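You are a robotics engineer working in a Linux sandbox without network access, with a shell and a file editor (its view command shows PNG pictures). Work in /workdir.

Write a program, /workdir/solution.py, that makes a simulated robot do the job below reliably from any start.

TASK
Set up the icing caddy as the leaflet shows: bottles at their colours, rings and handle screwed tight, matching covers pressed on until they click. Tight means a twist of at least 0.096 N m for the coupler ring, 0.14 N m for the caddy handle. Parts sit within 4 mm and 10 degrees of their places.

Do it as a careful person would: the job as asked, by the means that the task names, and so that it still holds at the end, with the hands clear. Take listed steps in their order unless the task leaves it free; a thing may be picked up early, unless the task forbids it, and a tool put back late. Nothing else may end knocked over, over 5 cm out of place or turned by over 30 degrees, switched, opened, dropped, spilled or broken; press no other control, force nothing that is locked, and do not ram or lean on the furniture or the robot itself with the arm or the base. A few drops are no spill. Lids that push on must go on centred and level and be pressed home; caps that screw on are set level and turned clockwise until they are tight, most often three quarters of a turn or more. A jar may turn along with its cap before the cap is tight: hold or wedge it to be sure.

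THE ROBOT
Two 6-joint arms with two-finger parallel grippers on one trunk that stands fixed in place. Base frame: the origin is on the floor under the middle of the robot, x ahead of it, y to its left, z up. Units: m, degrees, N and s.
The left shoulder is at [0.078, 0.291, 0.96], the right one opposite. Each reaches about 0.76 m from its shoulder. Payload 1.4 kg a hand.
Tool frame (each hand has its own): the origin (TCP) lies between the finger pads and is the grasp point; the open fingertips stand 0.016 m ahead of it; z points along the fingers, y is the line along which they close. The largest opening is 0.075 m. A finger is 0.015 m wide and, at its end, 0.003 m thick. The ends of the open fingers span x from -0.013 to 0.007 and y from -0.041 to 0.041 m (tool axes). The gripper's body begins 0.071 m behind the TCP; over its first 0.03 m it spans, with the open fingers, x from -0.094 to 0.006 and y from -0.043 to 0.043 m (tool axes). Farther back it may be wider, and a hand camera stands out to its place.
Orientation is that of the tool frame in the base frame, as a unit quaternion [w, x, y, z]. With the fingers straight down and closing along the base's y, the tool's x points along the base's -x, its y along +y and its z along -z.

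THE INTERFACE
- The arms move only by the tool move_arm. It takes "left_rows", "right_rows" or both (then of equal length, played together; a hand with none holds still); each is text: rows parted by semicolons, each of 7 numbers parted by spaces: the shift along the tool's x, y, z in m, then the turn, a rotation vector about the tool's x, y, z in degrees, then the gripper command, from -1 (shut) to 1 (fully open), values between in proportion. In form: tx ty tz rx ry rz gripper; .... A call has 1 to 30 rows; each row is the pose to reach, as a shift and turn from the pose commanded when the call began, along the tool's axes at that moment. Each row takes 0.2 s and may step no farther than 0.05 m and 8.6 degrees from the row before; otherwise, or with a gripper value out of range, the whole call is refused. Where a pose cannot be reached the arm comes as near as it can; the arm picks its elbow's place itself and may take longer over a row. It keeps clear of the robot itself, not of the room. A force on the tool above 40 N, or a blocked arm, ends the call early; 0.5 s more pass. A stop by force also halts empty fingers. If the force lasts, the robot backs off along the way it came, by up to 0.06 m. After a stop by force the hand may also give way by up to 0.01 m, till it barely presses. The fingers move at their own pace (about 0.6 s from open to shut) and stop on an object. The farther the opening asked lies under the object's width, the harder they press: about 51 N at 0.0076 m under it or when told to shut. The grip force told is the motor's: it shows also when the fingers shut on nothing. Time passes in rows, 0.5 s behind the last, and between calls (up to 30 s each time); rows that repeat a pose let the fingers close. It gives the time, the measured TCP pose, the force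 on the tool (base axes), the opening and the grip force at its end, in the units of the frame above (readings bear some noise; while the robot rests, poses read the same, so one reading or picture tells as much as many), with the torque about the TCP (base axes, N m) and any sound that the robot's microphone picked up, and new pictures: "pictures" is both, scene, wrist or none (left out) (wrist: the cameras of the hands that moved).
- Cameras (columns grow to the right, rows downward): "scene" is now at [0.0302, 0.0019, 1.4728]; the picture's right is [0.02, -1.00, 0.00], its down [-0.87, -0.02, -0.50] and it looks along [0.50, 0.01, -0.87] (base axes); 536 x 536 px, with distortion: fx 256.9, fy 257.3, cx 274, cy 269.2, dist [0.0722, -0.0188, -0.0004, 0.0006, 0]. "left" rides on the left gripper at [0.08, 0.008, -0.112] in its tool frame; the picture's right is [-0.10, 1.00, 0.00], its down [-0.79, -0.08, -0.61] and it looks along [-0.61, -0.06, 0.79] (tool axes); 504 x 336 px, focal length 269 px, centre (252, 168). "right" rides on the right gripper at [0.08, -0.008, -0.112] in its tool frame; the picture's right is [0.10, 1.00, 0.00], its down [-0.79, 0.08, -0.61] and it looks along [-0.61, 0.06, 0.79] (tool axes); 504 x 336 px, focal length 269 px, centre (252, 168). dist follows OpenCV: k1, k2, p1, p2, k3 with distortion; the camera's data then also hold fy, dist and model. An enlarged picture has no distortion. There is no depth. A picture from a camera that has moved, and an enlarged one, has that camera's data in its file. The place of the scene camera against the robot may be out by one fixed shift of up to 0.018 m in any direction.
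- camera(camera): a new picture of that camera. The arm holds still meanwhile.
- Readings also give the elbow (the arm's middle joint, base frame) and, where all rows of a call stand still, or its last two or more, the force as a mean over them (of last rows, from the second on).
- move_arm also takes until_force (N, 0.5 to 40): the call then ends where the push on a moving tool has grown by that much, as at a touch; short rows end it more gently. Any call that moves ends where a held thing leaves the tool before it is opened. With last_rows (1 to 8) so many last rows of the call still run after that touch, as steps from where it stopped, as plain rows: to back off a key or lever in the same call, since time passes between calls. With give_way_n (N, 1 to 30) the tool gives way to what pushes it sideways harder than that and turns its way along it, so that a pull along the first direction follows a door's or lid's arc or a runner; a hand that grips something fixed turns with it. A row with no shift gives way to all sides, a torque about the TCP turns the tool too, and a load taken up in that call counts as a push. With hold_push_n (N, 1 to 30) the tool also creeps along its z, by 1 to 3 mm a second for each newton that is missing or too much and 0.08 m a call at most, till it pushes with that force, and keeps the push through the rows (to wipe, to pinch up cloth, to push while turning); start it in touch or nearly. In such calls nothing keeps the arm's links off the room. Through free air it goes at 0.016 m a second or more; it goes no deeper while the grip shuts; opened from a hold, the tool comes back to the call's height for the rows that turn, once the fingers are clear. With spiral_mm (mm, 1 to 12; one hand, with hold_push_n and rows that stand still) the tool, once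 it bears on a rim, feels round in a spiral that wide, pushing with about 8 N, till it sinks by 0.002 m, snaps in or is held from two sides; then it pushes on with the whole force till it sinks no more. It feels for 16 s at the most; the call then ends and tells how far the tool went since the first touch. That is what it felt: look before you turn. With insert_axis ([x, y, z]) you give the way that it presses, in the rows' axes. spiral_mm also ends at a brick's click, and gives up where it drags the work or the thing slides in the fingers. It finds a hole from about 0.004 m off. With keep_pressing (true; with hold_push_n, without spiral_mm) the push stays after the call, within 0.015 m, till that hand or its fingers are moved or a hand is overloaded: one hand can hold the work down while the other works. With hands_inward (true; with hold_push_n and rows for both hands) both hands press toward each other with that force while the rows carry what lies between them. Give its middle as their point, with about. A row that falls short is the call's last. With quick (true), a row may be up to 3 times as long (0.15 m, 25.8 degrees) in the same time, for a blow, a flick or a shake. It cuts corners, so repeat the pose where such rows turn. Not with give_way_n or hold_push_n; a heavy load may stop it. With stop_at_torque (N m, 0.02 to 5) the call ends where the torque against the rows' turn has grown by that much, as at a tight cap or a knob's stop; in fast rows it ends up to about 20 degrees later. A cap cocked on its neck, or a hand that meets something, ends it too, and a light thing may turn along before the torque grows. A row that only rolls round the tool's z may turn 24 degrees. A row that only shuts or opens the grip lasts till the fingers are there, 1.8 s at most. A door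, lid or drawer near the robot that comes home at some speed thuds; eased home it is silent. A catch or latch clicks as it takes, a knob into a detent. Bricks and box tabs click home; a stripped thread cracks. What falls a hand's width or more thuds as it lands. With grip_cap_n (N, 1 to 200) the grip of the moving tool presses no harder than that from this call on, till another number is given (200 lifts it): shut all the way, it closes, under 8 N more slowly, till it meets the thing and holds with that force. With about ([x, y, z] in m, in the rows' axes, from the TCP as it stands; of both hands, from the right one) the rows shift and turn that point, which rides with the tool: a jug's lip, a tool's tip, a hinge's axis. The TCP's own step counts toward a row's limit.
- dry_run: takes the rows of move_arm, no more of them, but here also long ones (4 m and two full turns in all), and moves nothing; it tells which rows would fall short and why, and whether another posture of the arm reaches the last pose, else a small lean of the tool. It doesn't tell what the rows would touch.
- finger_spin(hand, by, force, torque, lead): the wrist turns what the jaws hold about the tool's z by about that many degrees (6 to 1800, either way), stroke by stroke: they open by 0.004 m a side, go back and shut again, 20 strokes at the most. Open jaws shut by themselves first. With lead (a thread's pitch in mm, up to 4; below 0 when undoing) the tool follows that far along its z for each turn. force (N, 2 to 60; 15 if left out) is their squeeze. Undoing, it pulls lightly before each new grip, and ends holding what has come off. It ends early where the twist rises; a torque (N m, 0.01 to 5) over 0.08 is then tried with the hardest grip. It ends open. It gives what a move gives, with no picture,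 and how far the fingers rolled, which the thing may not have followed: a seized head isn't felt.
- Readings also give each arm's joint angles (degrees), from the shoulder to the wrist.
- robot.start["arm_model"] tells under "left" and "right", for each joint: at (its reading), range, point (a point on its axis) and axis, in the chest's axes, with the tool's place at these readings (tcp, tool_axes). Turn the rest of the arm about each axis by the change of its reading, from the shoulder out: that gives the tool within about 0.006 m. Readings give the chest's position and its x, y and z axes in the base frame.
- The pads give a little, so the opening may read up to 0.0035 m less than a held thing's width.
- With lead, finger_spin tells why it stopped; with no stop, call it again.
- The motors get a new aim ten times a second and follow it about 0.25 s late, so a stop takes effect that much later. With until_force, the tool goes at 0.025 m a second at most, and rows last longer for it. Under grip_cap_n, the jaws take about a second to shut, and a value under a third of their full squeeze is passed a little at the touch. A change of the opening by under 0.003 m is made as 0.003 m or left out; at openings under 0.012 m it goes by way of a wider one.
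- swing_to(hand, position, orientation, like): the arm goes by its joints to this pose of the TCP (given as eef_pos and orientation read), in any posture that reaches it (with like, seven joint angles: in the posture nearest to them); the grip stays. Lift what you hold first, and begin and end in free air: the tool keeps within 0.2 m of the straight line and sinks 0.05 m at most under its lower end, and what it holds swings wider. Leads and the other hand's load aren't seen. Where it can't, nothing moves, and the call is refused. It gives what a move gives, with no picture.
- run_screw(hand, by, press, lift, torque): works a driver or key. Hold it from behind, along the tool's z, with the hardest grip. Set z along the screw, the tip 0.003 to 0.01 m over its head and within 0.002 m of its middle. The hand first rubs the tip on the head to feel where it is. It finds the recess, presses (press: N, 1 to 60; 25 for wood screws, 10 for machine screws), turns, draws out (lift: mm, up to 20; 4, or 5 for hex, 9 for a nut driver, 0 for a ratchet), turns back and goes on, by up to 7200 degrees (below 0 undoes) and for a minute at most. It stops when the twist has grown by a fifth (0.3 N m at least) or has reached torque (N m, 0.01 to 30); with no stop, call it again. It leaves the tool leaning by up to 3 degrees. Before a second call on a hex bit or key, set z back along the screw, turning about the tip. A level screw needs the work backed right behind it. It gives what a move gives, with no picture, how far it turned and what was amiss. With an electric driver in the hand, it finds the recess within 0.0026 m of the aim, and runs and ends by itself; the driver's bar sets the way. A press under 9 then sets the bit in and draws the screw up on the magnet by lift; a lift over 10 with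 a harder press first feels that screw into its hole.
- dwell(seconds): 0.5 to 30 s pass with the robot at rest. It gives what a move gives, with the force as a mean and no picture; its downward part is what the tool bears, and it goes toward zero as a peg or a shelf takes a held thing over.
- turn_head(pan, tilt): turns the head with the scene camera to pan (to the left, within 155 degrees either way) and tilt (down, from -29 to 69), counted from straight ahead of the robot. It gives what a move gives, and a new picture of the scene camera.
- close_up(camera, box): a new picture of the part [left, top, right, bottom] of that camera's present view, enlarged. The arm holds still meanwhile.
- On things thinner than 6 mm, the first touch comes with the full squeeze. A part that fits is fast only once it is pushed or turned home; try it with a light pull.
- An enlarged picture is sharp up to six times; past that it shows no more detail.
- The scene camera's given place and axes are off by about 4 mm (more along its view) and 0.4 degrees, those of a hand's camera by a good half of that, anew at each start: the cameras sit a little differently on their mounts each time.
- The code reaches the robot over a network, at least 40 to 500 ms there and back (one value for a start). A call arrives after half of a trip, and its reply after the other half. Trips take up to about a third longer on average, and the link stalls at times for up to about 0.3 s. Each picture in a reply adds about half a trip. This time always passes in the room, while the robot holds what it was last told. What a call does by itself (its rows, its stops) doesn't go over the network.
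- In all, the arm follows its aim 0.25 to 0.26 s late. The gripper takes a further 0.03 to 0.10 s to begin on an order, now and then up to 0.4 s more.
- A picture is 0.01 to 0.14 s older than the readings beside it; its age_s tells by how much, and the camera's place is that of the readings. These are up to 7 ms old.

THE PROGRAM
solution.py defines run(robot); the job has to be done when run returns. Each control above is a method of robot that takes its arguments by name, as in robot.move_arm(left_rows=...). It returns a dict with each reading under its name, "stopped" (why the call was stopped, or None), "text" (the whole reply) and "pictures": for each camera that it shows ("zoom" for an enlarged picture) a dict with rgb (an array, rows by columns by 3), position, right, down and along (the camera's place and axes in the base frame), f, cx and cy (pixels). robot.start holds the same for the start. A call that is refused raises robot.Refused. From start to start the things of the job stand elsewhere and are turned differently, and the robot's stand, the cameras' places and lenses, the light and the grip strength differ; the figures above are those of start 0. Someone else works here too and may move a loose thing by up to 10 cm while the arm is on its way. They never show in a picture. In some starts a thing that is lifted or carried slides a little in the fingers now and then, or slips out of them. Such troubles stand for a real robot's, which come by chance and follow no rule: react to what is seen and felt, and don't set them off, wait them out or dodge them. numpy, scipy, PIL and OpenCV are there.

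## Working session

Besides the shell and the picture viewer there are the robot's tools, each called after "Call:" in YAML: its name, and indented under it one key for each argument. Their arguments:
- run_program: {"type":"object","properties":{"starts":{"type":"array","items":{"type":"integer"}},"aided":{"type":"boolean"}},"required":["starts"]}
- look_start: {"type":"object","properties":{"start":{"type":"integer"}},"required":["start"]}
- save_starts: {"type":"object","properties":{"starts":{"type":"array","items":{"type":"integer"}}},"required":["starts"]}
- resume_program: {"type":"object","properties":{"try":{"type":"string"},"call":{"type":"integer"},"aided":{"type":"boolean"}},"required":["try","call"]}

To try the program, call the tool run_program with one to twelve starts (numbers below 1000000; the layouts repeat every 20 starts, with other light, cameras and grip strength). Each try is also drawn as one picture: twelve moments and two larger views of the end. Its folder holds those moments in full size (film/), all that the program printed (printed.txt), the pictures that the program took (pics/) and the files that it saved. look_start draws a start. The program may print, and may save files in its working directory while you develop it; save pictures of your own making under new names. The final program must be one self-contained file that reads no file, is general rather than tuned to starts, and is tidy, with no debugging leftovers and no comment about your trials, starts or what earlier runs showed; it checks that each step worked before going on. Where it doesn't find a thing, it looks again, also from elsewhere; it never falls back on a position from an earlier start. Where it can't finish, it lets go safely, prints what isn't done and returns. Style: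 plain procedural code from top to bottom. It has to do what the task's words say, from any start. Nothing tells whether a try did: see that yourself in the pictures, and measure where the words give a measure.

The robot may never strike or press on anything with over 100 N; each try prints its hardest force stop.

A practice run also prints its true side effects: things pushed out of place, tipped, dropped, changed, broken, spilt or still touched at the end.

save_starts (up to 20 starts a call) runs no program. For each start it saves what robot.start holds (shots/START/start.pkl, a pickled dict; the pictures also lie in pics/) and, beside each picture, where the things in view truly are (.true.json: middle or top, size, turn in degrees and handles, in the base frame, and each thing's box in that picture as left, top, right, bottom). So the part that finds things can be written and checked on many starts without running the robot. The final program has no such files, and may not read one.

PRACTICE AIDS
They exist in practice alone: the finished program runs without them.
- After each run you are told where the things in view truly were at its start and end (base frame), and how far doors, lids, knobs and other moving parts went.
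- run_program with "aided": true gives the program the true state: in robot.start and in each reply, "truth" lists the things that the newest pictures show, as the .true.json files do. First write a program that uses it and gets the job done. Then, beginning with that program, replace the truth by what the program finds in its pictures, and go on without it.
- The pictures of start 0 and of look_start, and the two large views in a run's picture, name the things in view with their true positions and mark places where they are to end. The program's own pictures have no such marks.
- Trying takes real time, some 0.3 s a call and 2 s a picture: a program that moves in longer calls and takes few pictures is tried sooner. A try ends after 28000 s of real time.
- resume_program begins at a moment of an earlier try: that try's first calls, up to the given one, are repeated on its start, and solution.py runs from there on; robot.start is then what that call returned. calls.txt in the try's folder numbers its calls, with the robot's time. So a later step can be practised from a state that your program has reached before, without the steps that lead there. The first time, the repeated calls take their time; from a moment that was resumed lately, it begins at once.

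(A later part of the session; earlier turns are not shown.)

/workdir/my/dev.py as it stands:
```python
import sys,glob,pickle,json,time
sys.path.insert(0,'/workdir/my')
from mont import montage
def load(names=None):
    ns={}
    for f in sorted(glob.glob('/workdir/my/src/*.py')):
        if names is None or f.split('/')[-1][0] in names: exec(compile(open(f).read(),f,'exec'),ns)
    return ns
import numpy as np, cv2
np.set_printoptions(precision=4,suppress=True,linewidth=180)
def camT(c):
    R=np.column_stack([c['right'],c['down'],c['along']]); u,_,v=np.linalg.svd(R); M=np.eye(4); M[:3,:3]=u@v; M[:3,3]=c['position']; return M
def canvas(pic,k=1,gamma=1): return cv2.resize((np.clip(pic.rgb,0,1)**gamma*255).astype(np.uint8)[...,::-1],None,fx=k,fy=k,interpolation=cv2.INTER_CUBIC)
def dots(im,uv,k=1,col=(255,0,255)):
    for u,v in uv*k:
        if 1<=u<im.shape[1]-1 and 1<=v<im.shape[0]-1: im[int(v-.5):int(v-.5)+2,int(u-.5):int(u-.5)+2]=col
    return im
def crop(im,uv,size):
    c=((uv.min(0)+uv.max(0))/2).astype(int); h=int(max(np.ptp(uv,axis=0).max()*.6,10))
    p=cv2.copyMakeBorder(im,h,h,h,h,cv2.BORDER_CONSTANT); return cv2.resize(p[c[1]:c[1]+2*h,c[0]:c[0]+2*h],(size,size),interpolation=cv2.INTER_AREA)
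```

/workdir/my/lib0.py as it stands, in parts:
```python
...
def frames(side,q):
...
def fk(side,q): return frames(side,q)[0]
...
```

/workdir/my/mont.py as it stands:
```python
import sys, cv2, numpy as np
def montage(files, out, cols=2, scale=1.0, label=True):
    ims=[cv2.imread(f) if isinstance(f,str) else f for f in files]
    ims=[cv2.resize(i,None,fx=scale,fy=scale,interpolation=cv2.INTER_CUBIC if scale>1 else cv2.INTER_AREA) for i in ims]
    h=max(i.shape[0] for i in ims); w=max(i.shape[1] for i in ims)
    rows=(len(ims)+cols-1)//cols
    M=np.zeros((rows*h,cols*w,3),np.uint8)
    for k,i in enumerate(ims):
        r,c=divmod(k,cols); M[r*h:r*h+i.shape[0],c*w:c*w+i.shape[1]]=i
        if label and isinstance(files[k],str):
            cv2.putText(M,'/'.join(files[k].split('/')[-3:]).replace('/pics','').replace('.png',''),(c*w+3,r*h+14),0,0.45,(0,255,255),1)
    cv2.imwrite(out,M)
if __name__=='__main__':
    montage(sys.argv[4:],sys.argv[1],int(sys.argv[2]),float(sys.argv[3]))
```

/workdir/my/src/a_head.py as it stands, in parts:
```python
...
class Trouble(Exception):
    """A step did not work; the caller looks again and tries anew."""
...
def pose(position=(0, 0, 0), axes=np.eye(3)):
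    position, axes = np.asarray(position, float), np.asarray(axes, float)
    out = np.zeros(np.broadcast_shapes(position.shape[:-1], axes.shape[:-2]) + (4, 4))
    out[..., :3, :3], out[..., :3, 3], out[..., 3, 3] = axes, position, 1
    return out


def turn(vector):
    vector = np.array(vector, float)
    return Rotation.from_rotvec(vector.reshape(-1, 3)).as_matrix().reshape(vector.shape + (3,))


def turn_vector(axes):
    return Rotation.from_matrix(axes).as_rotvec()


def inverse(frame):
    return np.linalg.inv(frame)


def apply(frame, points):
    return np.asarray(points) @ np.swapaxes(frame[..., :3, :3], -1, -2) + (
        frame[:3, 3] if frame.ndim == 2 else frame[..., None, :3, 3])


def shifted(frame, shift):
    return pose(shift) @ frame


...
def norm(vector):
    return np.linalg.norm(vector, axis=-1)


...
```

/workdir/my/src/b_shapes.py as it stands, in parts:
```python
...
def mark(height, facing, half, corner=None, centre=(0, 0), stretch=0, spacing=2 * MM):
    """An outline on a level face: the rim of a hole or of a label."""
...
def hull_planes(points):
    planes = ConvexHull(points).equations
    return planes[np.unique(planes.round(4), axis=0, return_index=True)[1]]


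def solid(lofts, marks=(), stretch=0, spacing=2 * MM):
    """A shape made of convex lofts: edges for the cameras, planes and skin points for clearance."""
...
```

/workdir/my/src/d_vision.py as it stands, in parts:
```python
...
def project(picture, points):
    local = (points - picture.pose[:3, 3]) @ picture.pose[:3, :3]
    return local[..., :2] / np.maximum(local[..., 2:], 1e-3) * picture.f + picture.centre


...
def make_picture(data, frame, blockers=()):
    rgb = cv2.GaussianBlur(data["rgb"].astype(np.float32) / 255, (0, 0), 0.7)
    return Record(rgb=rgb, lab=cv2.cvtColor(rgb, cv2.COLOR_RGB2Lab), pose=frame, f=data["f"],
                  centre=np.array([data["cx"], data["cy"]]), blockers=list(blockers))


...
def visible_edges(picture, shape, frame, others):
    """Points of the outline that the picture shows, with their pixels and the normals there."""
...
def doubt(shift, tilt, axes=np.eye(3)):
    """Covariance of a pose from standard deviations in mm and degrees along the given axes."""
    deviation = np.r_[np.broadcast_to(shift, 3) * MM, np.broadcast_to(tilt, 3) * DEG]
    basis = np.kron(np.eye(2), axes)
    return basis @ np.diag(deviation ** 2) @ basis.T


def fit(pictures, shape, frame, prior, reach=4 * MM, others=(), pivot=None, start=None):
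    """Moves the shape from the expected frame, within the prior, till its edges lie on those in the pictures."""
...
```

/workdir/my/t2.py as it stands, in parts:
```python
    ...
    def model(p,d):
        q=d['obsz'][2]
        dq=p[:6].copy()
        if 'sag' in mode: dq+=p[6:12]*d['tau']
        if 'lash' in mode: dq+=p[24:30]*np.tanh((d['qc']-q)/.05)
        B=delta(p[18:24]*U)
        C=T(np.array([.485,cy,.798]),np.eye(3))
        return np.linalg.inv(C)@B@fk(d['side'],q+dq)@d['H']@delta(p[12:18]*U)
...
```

View /workdir/my/a.png

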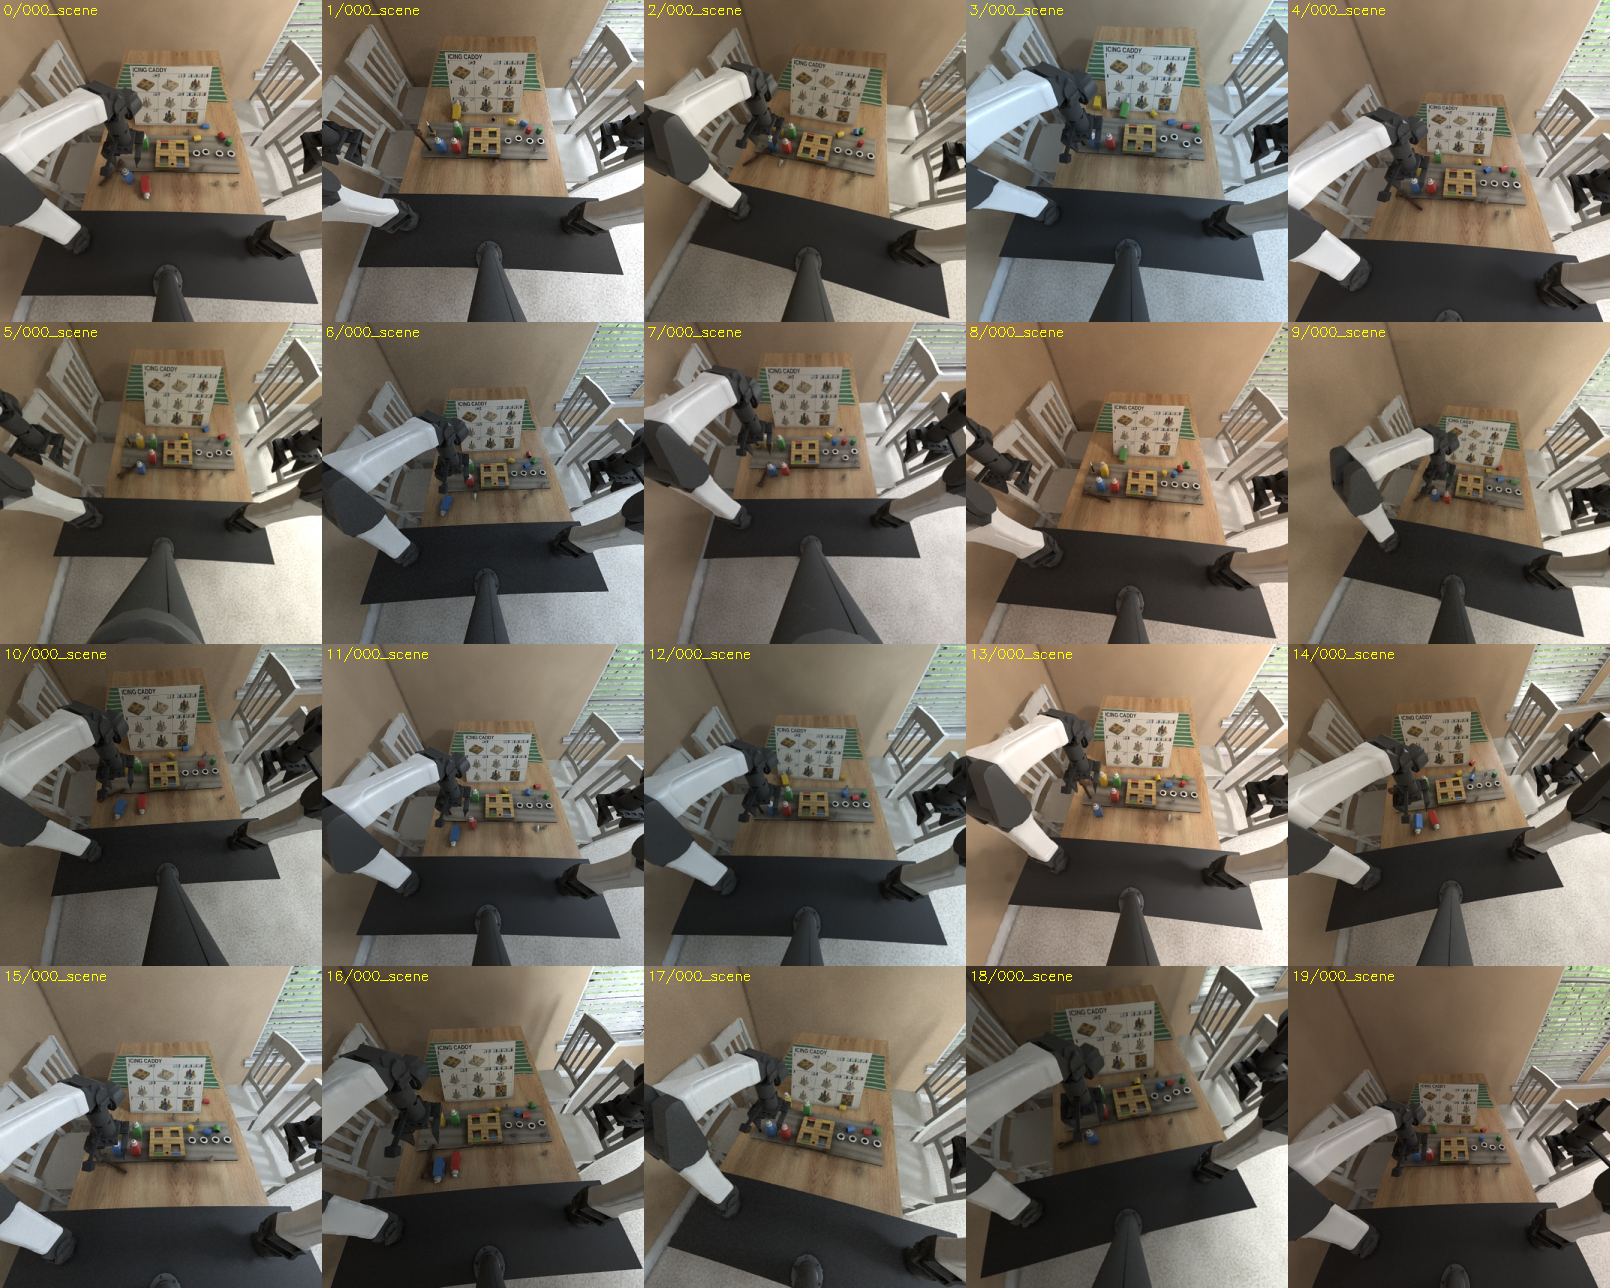

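```bash
cd /workdir && rm -f my/cal2.pkl my/b.png && cat > my/src/c_kit.py <<'EOF'
# ---------------------------------------------------------------- the kit and the gripper (sizes in mm)

SOCKETS = np.array([[42, 42, 0], [42, -42, 0], [-42, 42, 0], [-42, -42, 0]]) * MM
LABELS = SOCKETS * [75 / 42, 1, 0]
BRUSH_HOLE = np.array([-68, 0, 0]) * MM
CADDY_HEIGHT, TRAY_HEIGHT = 32 * MM, 12 * MM

CADDY = solid([[(-32, 85, 0.1), (0, 85, 0.1)]],
              [mark(0, 1, 23.3, 0, socket[:2] / MM, spacing=4 * MM) for socket in SOCKETS]
              + [mark(0, 1, 6.5, 0, label[:2] / MM, 15.5, 4 * MM) for label in LABELS]
              + [mark(0, 1, 7.5, None, BRUSH_HOLE[:2] / MM, spacing=4 * MM)], spacing=5 * MM)
TRAY = box(120, 350, -12, 0, spacing=8 * MM)

SHAPES = {
    "brush": solid([[(0, 4.8), (74, 4.8)], [(74, 4.8), (81, 5.5), (109, 0.5)]]),
    "bottle": solid([[(0, 20.5, 5), (75, 20.5, 5), (85.4, 14.2, 11)], [(85.4, 14.2), (99.7, 14.2)],
                     [(99.7, 9.7), (107.7, 9.7), (110.7, 6.8)]], [mark(110.7, 1, 4.9)]),
    "tip": solid([[(0, 13.5), (1.5, 13.5)], [(0, 11.8), (14, 11.8), (38, 4)]], [mark(38, 1, 3.2), mark(0, -1, 10.3)]),
    "ring": solid([[(0, 17.8), (16, 17.8), (17, 17)]], [mark(17, 1, 12), mark(0, -1, 15)]),
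    "cover": solid([[(0, 15.5), (37, 15.5), (40, 13.5)]], [mark(40, 1, 13.5), mark(0, -1, 13.5)]),
    "handle": solid([[(0, 7.5), (134, 7.5)], [(134, 7.5), (142.8, 15.3), (157.8, 15.3), (160.5, 13.8), (162, 11)]]),
}


def block(rows, spacing):
    """A convex piece of the gripper from rows (z, x from, x to, y from, y to): its planes and its skin."""
    rows = np.array(rows, float)
    counts = np.ceil([np.ptp(rows[:, 1:3]), np.ptp(rows[:, 3:]), np.ptp(rows[:, 0])] / np.float64(spacing))
    share = np.stack(np.meshgrid(*(np.linspace(0, 1, int(count) + 1) for count in counts)), -1).reshape(-1, 3)
    share = share[(share % 1 == 0).any(1)]
    z, x0, x1, y0, y1 = (rows[0] + share[:, 2:] * (rows[1] - rows[0])).T
    skin = np.column_stack([x0 + share[:, 0] * (x1 - x0), y0 + share[:, 1] * (y1 - y0), z]) * MM
    return Record(planes=hull_planes(skin), skin=skin)


FINGER = [block([(16, -6, 7, 0, 3), (-15, -33, 7, 0, 6)], 6),
          block([(-15, -33, 7, 0, 6), (-48, -70, 7, 0, 18)], 11),
          block([(-48, -70, 7, 0, 18), (-58, -98, 7, 0, 24)], 14),
          block([(-58, -98, 7, 0, 28), (-80, -98, 7, 0, 28)], 22)]
PALM = [block([(-65, -98, 7, -47, 47), (-100, -98, 7, -47, 47)], 13),
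        block([(-100, -76, -12, -31, 31), (-205, -76, -12, -31, 31)], 21),
        block([(-121, -12, 78, -14, 14), (-133, -12, 78, -14, 14)], 14),
        block([(-108, 73, 107, -22, 22), (-142, 73, 107, -22, 22)], 15)]
CAMERA_PLACE = np.array([85, 0, -120]) * MM
EOF
cat > my/src/e_arm.py <<'EOF'
# ---------------------------------------------------------------- arm kinematics

JOINT_RANGE = np.array([[-148, -88, 2, -88, 2, -118], [173, 118, 175, 88, 178, 118]]) * DEG
UPPER_ARM, FOREARM, FOREARM_BEND, WRIST = 0.264, np.hypot(0.245, 0.06), np.arctan2(0.06, 0.245), 0.074
TOOL_LENGTH, TOOL_OFFSET, SHOULDER_OFFSET = 0.1663, 0.044, 0.02
FRICTION = np.array([0.25, 0.75, 0.45, 0.45, 0.35, 0.35]) * DEG
BACKLASH = np.array([0.16, 0.05, 0.05, 0.05, 0.08, 0.09]) * DEG
STIFFNESS = np.array([80, 80, 80, 40, 40, 40])

# The error model: joint offsets, sag by lever, backlash, the hand camera's place, the shoulder's place.
MODEL_DOUBT = np.r_[[3 * DEG] * 6, [1 * DEG] * 6, [0.06 * DEG] * 6, [2 * MM] * 3, [0.3 * DEG] * 3, [15 * MM] * 3]


def in_plane(swing, angle):
    """The direction that leans from the vertical by an angle, in the arm's plane."""
    return np.stack([np.cos(swing) * np.sin(angle), np.sin(swing) * np.sin(angle), np.cos(angle)], -1)


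def links(sign, joints):
    """Shoulder, elbow, the forearm's end and the tool's pose at these joint angles."""
    q = np.moveaxis(joints, -1, 0)
    swing, bend = -sign * q[0], q[1] + q[2] + q[3]
    lean, roll = sign * (q[4][..., None] - np.pi / 2), -sign * q[5][..., None]
    shoulder = np.array([0.06, 0.3 * sign, 0.96]) + SHOULDER_OFFSET * in_plane(swing, np.pi / 2 + 0 * swing)
    elbow = shoulder + UPPER_ARM * in_plane(swing, q[1])
    end = elbow + FOREARM * in_plane(swing, q[1] + q[2] - FOREARM_BEND)
    ahead, back = in_plane(swing, bend), in_plane(swing, bend + np.pi / 2)
    z = ahead * np.cos(lean) + np.cross(ahead, back) * np.sin(lean)
    x = back * np.cos(roll) + np.cross(z, back) * np.sin(roll)
    tip = end + WRIST * ahead + TOOL_LENGTH * z + TOOL_OFFSET * x
    return shoulder, elbow, end, pose(tip, np.stack([x, np.cross(z, x), z], -1))


def forward(sign, joints):
    return links(sign, joints)[3]


def solve(sign, tool):
    """Joint angles for tool poses, and how far they stay from the joints' ends (below zero: out of reach)."""
    x, z = tool[..., :3, 0], tool[..., :3, 2]
    wrist = tool[..., :3, 3] - TOOL_LENGTH * z - TOOL_OFFSET * x - [0.06, 0.3 * sign, 0.96]
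    swing = np.arctan2(wrist[..., 1], wrist[..., 0])
    outward = z[..., 0] * np.cos(swing) + z[..., 1] * np.sin(swing)
    lean = np.arcsin(np.clip(z[..., 1] * np.cos(swing) - z[..., 0] * np.sin(swing), -1, 1))
    bend = np.pi - np.arctan2(outward, -z[..., 2])
    out = norm(wrist[..., :2]) - SHOULDER_OFFSET - WRIST * np.sin(bend)
    rise = wrist[..., 2] - WRIST * np.cos(bend)
    stretch = (out ** 2 + rise ** 2 - UPPER_ARM ** 2 - FOREARM ** 2) / (2 * UPPER_ARM * FOREARM)
    fold = np.arccos(np.clip(stretch, -1, 1))
    lift = np.arctan2(out, rise) - np.arctan2(FOREARM * np.sin(fold), UPPER_ARM + FOREARM * np.cos(fold))
    back = in_plane(swing, bend + np.pi / 2)
    roll = np.arctan2((x * np.cross(z, back)).sum(-1), (x * back).sum(-1))
    joints = np.stack([-sign * swing, lift, fold + FOREARM_BEND, bend - lift - fold - FOREARM_BEND,
                       np.pi / 2 + sign * lean, -sign * roll], -1)
    margin = np.minimum(joints - JOINT_RANGE[0], JOINT_RANGE[1] - joints).min(-1)
    return joints, np.minimum(margin, np.where(stretch < 1, (fold - 10 * DEG) / 2, -stretch))


def jacobian(sign, joints):
    """How the tool's point (rows 0 to 2) and axes (rows 3 to 5) move with each joint."""
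    here, there = forward(sign, joints)[..., None, :, :], forward(sign, joints[..., None, :] + 1e-5 * np.eye(6))
    spin = np.cross(here[..., :3, :3], there[..., :3, :3], axis=-2).sum(-1) / 2
    return np.swapaxes(np.concatenate([(there - here)[..., :3, 3], spin], -1), -1, -2) / 1e-5


def joint_error(sign, joints, model):
    return model[:6] + model[6:12] * jacobian(sign, joints)[..., 2, :]


def true_tool(sign, motors, play, model):
    joints = motors + joint_error(sign, motors, model) - (BACKLASH + model[12:18]) * play
    return shifted(forward(sign, joints), model[24:])


def true_camera(arm, motors, play, model):
    return true_tool(arm.sign, motors, play, model) @ arm.mount @ pose(model[18:21], turn(model[21:24]))


def tool_of(arm):
    return true_tool(arm.sign, arm.motors, arm.play, arm.model)


def joints_for(arm, tool):
    return solve(arm.sign, shifted(tool, -arm.model[24:]))


def joints_of(arm):
    return joints_for(arm, tool_of(arm))[0]


def hand_axes(azimuth, tilt):
    """The fingers lean toward the azimuth by the tilt and close along a level line; the camera hangs below."""
    z, x = in_plane(azimuth, np.pi - tilt), in_plane(azimuth, 1.5 * np.pi - tilt)
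    return np.stack([x, np.cross(z, x), z], -1)


# ---------------------------------------------------------------- orders to the robot

def camera_pose(data):
    axes = np.column_stack([data["right"], data["down"], data["along"]])
    return pose(data["position"], Rotation.from_matrix(axes).as_matrix())


def read_tool(reply, side):
    w, x, y, z = reply[side + "_orientation"]
    return pose(reply[side + "_eef_pos"], Rotation.from_quat([x, y, z, w]).as_matrix())


def make_arm(start, side):
    tool = read_tool(start, side)
    motors = solve(SIDES[side], tool)[0]
    return Record(side=side, sign=SIDES[side], motors=motors, play=np.zeros(6), aim=motors, model=np.zeros(27),
                  mount=inverse(tool) @ camera_pose(start["pictures"][side]), lens=start["pictures"][side],
                  opening=start[side + "_gripper_width"], width=start[side + "_gripper_width"], held=None, lost=True)


def note_motors(arm, motors):
    arm.play = np.clip(arm.play + (motors - arm.motors) / BACKLASH, -1, 1)
    arm.motors = motors


def note_reply(arm, reply):
    note_motors(arm, solve(arm.sign, read_tool(reply, arm.side))[0])
    arm.width = reply[arm.side + "_gripper_width"]
    arm.force = np.array(reply.get(arm.side + "_mean force", reply[arm.side + "_contact_force"]))
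    arm.torque = np.array(reply[arm.side + "_ft_torque"])
    state.heard += reply["text"].count("click")


def send(arm, aims, **options):
    """Plays joint aims as rows of move_arm. Tells whether all of them ran."""
    for first in range(0, len(aims), 30):
        batch = aims[first:first + 30]
        steps = inverse(forward(arm.sign, arm.aim)) @ forward(arm.sign, batch)
        rows = np.column_stack([steps[:, :3, 3], turn_vector(steps[:, :3, :3]) / DEG,
                                np.full(len(batch), np.clip(arm.opening / 0.0375 - 1, -1, 1))])
        text = ";".join(" ".join(f"{value:.5f}" for value in row) for row in rows)
        reply = state.robot.move_arm(**{arm.side + "_rows": text}, **options)
        cut_short = bool(reply["stopped"]) or any("out of reach" in key for key in reply)
        if not cut_short:
            for aim in batch:
                note_motors(arm, np.clip(arm.motors, aim - FRICTION, aim + FRICTION))
        note_reply(arm, reply)
        arm.aim = arm.motors if cut_short else batch[-1]
        if cut_short:
            arm.lost = True
            return False
    return True


def subdivide(sign, aims, pace):
    """Puts rows between the aims so that no step is longer than the pace allows (1 is the robot's limit)."""
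    rows = []
    for start, end in zip(aims[:-1], aims[1:]):
        tools = forward(sign, np.linspace(start, end, 9))
        shift = norm(np.diff(tools[:, :3, 3], axis=0)).max() / 0.05
        spin = norm(turn_vector(tools[1:, :3, :3] @ np.swapaxes(tools[:-1, :3, :3], 1, 2))).max() / (8.6 * DEG)
        rows += list(np.linspace(start, end, int(8 * max(shift, spin) / pace) + 2)[1:])
    return np.array(rows)


def follow(arm, path, pace=0.7, push=(0, 0, 0), rest=1, **options):
    """Takes the arm through true joint angles, leading each motor by its friction and by what the push needs."""
    path = np.vstack([joints_of(arm), path])
    lead, play = arm.aim - arm.motors, arm.play
    errors = joint_error(arm.sign, path - arm.model[:6], arm.model)
    errors = joint_error(arm.sign, path - errors, arm.model)
    loads = np.asarray(push, float) @ jacobian(arm.sign, path)[:, :3] / STIFFNESS
    aims = [arm.aim]
    for joints, step, error, load in zip(path[1:], np.diff(path, axis=0), errors[1:], loads[1:]):
        way, share = np.sign(step), np.clip(abs(step) / (0.05 * DEG) - 0.5, 0, 1)
        extra = np.clip(way * lead - FRICTION, 0, np.clip(0.6 * DEG - abs(step), 0, None))
        lead = np.clip(lead + share * (way * (FRICTION + extra) - lead), -FRICTION - 0.6 * DEG, FRICTION + 0.6 * DEG)
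        play = play + share * (way - play)
        aims.append(joints - error + (BACKLASH + arm.model[12:18]) * play + lead + load)
    rows = subdivide(arm.sign, aims, pace)
    return send(arm, np.vstack([rows] + [rows[-1]] * rest), **options)


def line(start, end, step):
    """Tool poses on the straight way from one pose to another."""
    spin = turn_vector(end[:3, :3] @ start[:3, :3].T)
    count = int(max(norm(end[:3, 3] - start[:3, 3]), norm(spin) * 0.2) / step) + 1
    share = np.arange(1, count + 1)[:, None] / count
    return pose(start[:3, 3] + share * (end[:3, 3] - start[:3, 3]), turn(share * spin) @ start[:3, :3])


def glide(arm, tool, step=8 * MM, **options):
    joints, margin = joints_for(arm, line(tool_of(arm), tool, step))
    if margin.min() < -3 * DEG:
        raise Trouble("a straight move is out of reach")
    return follow(arm, joints, **options)
EOF
cat > my/t.py <<'EOF'
from dev import *
globals().update(load('abcde'))
import lib0
rng=np.random.default_rng(0)
for side,s in SIDES.items():
    for i in range(3):
        q=np.array([20,10,90,40,80,10])+rng.uniform(-40,40,6)
        M=forward(s,q*DEG); print(abs(M-lib0.fk(side,q)).max(), abs(solve(s,M)[0]/DEG-q).max(), solve(s,M)[1]/DEG)
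    F,pts,axs=lib0.frames(side,q); J=np.vstack([np.cross(axs,F[:3,3]-pts).T,axs.T]); print(abs(J-jacobian(s,q*DEG)).max())
print(abs(hand_axes(.3,.5)-lib0.tool(.3/DEG,.5/DEG)).max())
print([len(b.skin) for b in FINGER+PALM],len(CADDY.edges),{k:(len(v.edges),len(v.skin),[len(h) for h in v.hulls]) for k,v in SHAPES.items()})
EOF
python3 my/t.py
```

```text
2.220446049250313e-16 7.105427357601002e-14 14.7585484015522
2.7755575615628914e-16 8.526512829121202e-14 13.194206096978455
2.3592239273284576e-16 1.4210854715202004e-14 42.30582530130213
1.7342296047585803e-06
4.440892098500626e-16 7.815970093361102e-14 14.25239428992286
2.7755575615628914e-16 1.4765966227514582e-14 9.533172897901594
4.440892098500626e-16 3.552713678800501e-14 18.523467645000846
1.579043411831238e-06
1.6653345369377348e-16
[112, 84, 54, 36, 248, 96, 48, 56] 672 {'brush': (1180, 57, [14, 26]), 'bottle': (2828, 113, [26, 14, 26]), 'tip': (1088, 37, [14, 26]), 'ring': (564, 48, [26]), 'cover': (1000, 88, [26]), 'handle': (3680, 184, [14, 50])}
```

```bash
cd /workdir && python3 - <<'EOF'
import re
p='my/src/e_arm.py'; s=open(p).read()
s=s.replace("def solve(sign, tool):","def solve(sign, tool, offsets=0):")
s=s.replace("""    margin = np.minimum(joints - JOINT_RANGE[0], JOINT_RANGE[1] - joints).min(-1)
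    return joints, np.minimum(margin, np.where(stretch < 1, (fold - 10 * DEG) / 2, -stretch))""",
"""    motors = joints - offsets
    margin = np.minimum(motors - JOINT_RANGE[0], JOINT_RANGE[1] - motors).min(-1)
    return joints, np.minimum(margin, np.where(stretch < 1, (motors[..., 2] - FOREARM_BEND) / 2 - 4 * DEG, -stretch))""")
s=s.replace("return solve(arm.sign, shifted(tool, -arm.model[24:]))","return solve(arm.sign, shifted(tool, -arm.model[24:]), arm.model[:6])")
open(p,'w').write(s)
p='my/src/d_vision.py'; s=open(p).read()
s+='''
def onto_level(picture, pixels, height):
    """Where the rays through the pixels meet a level plane."""
    rays = np.concatenate([(pixels - picture.centre) / picture.f, np.ones_like(pixels[..., :1])], -1)
    rays = rays @ picture.pose[:3, :3].T
    return picture.pose[:3, 3] + rays * (height - picture.pose[2, 3]) / np.minimum(rays[..., 2:], -1e-3)


def edge_field(picture, blur):
    """Edge directions at twice their angle, so that light to dark and dark to light count alike."""
    gx, gy = (cv2.Sobel(picture.lab, cv2.CV_32F, *order, scale=1 / 8) for order in ((1, 0), (0, 1)))
    field = np.dstack([(gx * gx - gy * gy).sum(2), 2 * (gx * gy).sum(2)])
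    return cv2.GaussianBlur(field / ((gx * gx + gy * gy).sum(2, keepdims=True) + 1.5 ** 2), (0, 0), blur)


def scan(picture, field, shape, frame, radius, others=()):
    """Slides the shape's outline over the picture: how well it lies at best, and the frame shifted there."""
    pixels, normals = visible_edges(picture, shape, frame, others)[1:]
    if len(pixels) < 12:
        return 0.0, frame
    corner = pixels.min(0).astype(int)
    column, row = (pixels - corner).astype(int).T
    stamp = np.zeros((row.max() + 1, column.max() + 1, 2), np.float32)
    np.add.at(stamp, (row, column), np.column_stack([normals[:, 0] ** 2 - normals[:, 1] ** 2, 2 * normals.prod(1)]))
    middle = apply(frame, shape.middle)
    slide = int(radius * picture.f / norm(middle - picture.pose[:3, 3])) + 1
    crop = np.float32([[1, 0, slide - corner[0]], [0, 1, slide - corner[1]]])
    window = cv2.warpAffine(field, crop, (stamp.shape[1] + 2 * slide, stamp.shape[0] + 2 * slide), None, cv2.INTER_NEAREST)
    _, score, _, peak = cv2.minMaxLoc(cv2.matchTemplate(window, stamp, cv2.TM_CCORR))
    found = onto_level(picture, project(picture, middle) + np.array(peak) - slide, middle[2])
    return score / (len(pixels) + 5), shifted(frame, found - middle)


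def best_scans(picture, shape, frames, radius, count, blur=1.5, others=()):
    field = edge_field(picture, blur)
    results = sorted((scan(picture, field, shape, frame, radius, others) for frame in frames), key=lambda r: -r[0])
    return [frame for _, frame in results[:count]]

'''
open(p,'w').write(s)
EOF
cat >> my/dev.py <<'EOF'
def readpic(path):
    d=json.load(open(path.replace('.png','.json'))); d={k:(np.array(v) if isinstance(v,list) else v) for k,v in d.items()}
    d['rgb']=cv2.imread(path)[...,::-1].copy(); return d
EOF
cat > my/t.py <<'EOF'
from dev import *
globals().update(load('abcde'))
ims=[]
for st in (0,2,3,5,6,7,9,10):
    d=readpic(f'runs/004_start{st}/pics/002_zoom.png'); p=make_picture(d,camera_pose(d))
    t=time.time()
    fr=[pose([x,y,.798],turn(UP*a*DEG)) for x in (.4,.5,.6) for y in np.arange(-.2,.21,.1) for a in range(-20,21,4)]
    c=best_scans(p,CADDY,fr,.06,3,2)
    fs=[fit([p],CADDY,f,doubt(15,1.)) for f in c]; f=max(fs,key=lambda f:f.support)
    print(st,time.time()-t,[round(f.support,2) for f in fs],f.pose[:3,3],turn_vector(f.pose[:3,:3])/DEG,np.sqrt(np.diag(f.doubt))*1000)
    l,px,n=visible_edges(p,CADDY,f.pose,[]); ims.append(crop(dots(canvas(p,3,.8),px,3),px*3,400))
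montage(ims,'my/a.png',4,1)
EOF
python3 my/t.py
```

```text
0 0.9847927093505859 [np.float64(0.76), np.float64(0.46), np.float64(0.43)] [ 0.4748 -0.0279  0.7967] [-0.0153  0.3196  0.2076] [0.5049 0.0964 0.7403 3.5308 2.5063 1.4276]
2 0.977189302444458 [np.float64(0.81), np.float64(0.61), np.float64(0.62)] [0.4693 0.0802 0.8004] [-0.1106  0.7784  0.0807] [1.2869 0.152  1.8958 6.6586 4.8603 1.9393]
3 0.941948652267456 [np.float64(0.75), np.float64(0.56), np.float64(0.48)] [ 0.4737 -0.0109  0.8015] [-0.0236 -0.244   0.1334] [0.5453 0.0943 0.7746 3.6377 2.569  1.5738]
5 0.9489598274230957 [np.float64(0.74), np.float64(0.24), np.float64(0.28)] [ 0.4853 -0.0631  0.7928] [-0.1103  0.3099  0.023 ] [0.6264 0.1409 0.869  3.8042 2.681  1.7057]
6 0.9011778831481934 [np.float64(0.76), np.float64(0.3), np.float64(0.57)] [ 0.461  -0.0719  0.8073] [ 0.0312  0.2473 -0.2912] [0.5974 0.1528 0.8864 4.099  2.9648 1.7235]
7 0.9115874767303467 [np.float64(0.79), np.float64(0.56), np.float64(0.45)] [0.4845 0.0191 0.8016] [-0.4421  0.1814 -0.06  ] [0.6517 0.1137 0.8966 3.842  2.7717 1.7387]
9 0.9496486186981201 [np.float64(0.68), np.float64(0.49), np.float64(0.38)] [ 0.4835 -0.0214  0.7995] [-0.2895  0.0337 -0.1543] [0.6606 0.133  0.9643 4.5863 3.2311 1.8818]
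10 0.8736274242401123 [np.float64(0.78), np.float64(0.24), np.float64(0.53)] [ 0.4717 -0.0333  0.8044] [-0.0115  0.1351 -0.2105] [0.5728 0.1055 0.8018 3.7278 2.6241 1.6148]
```

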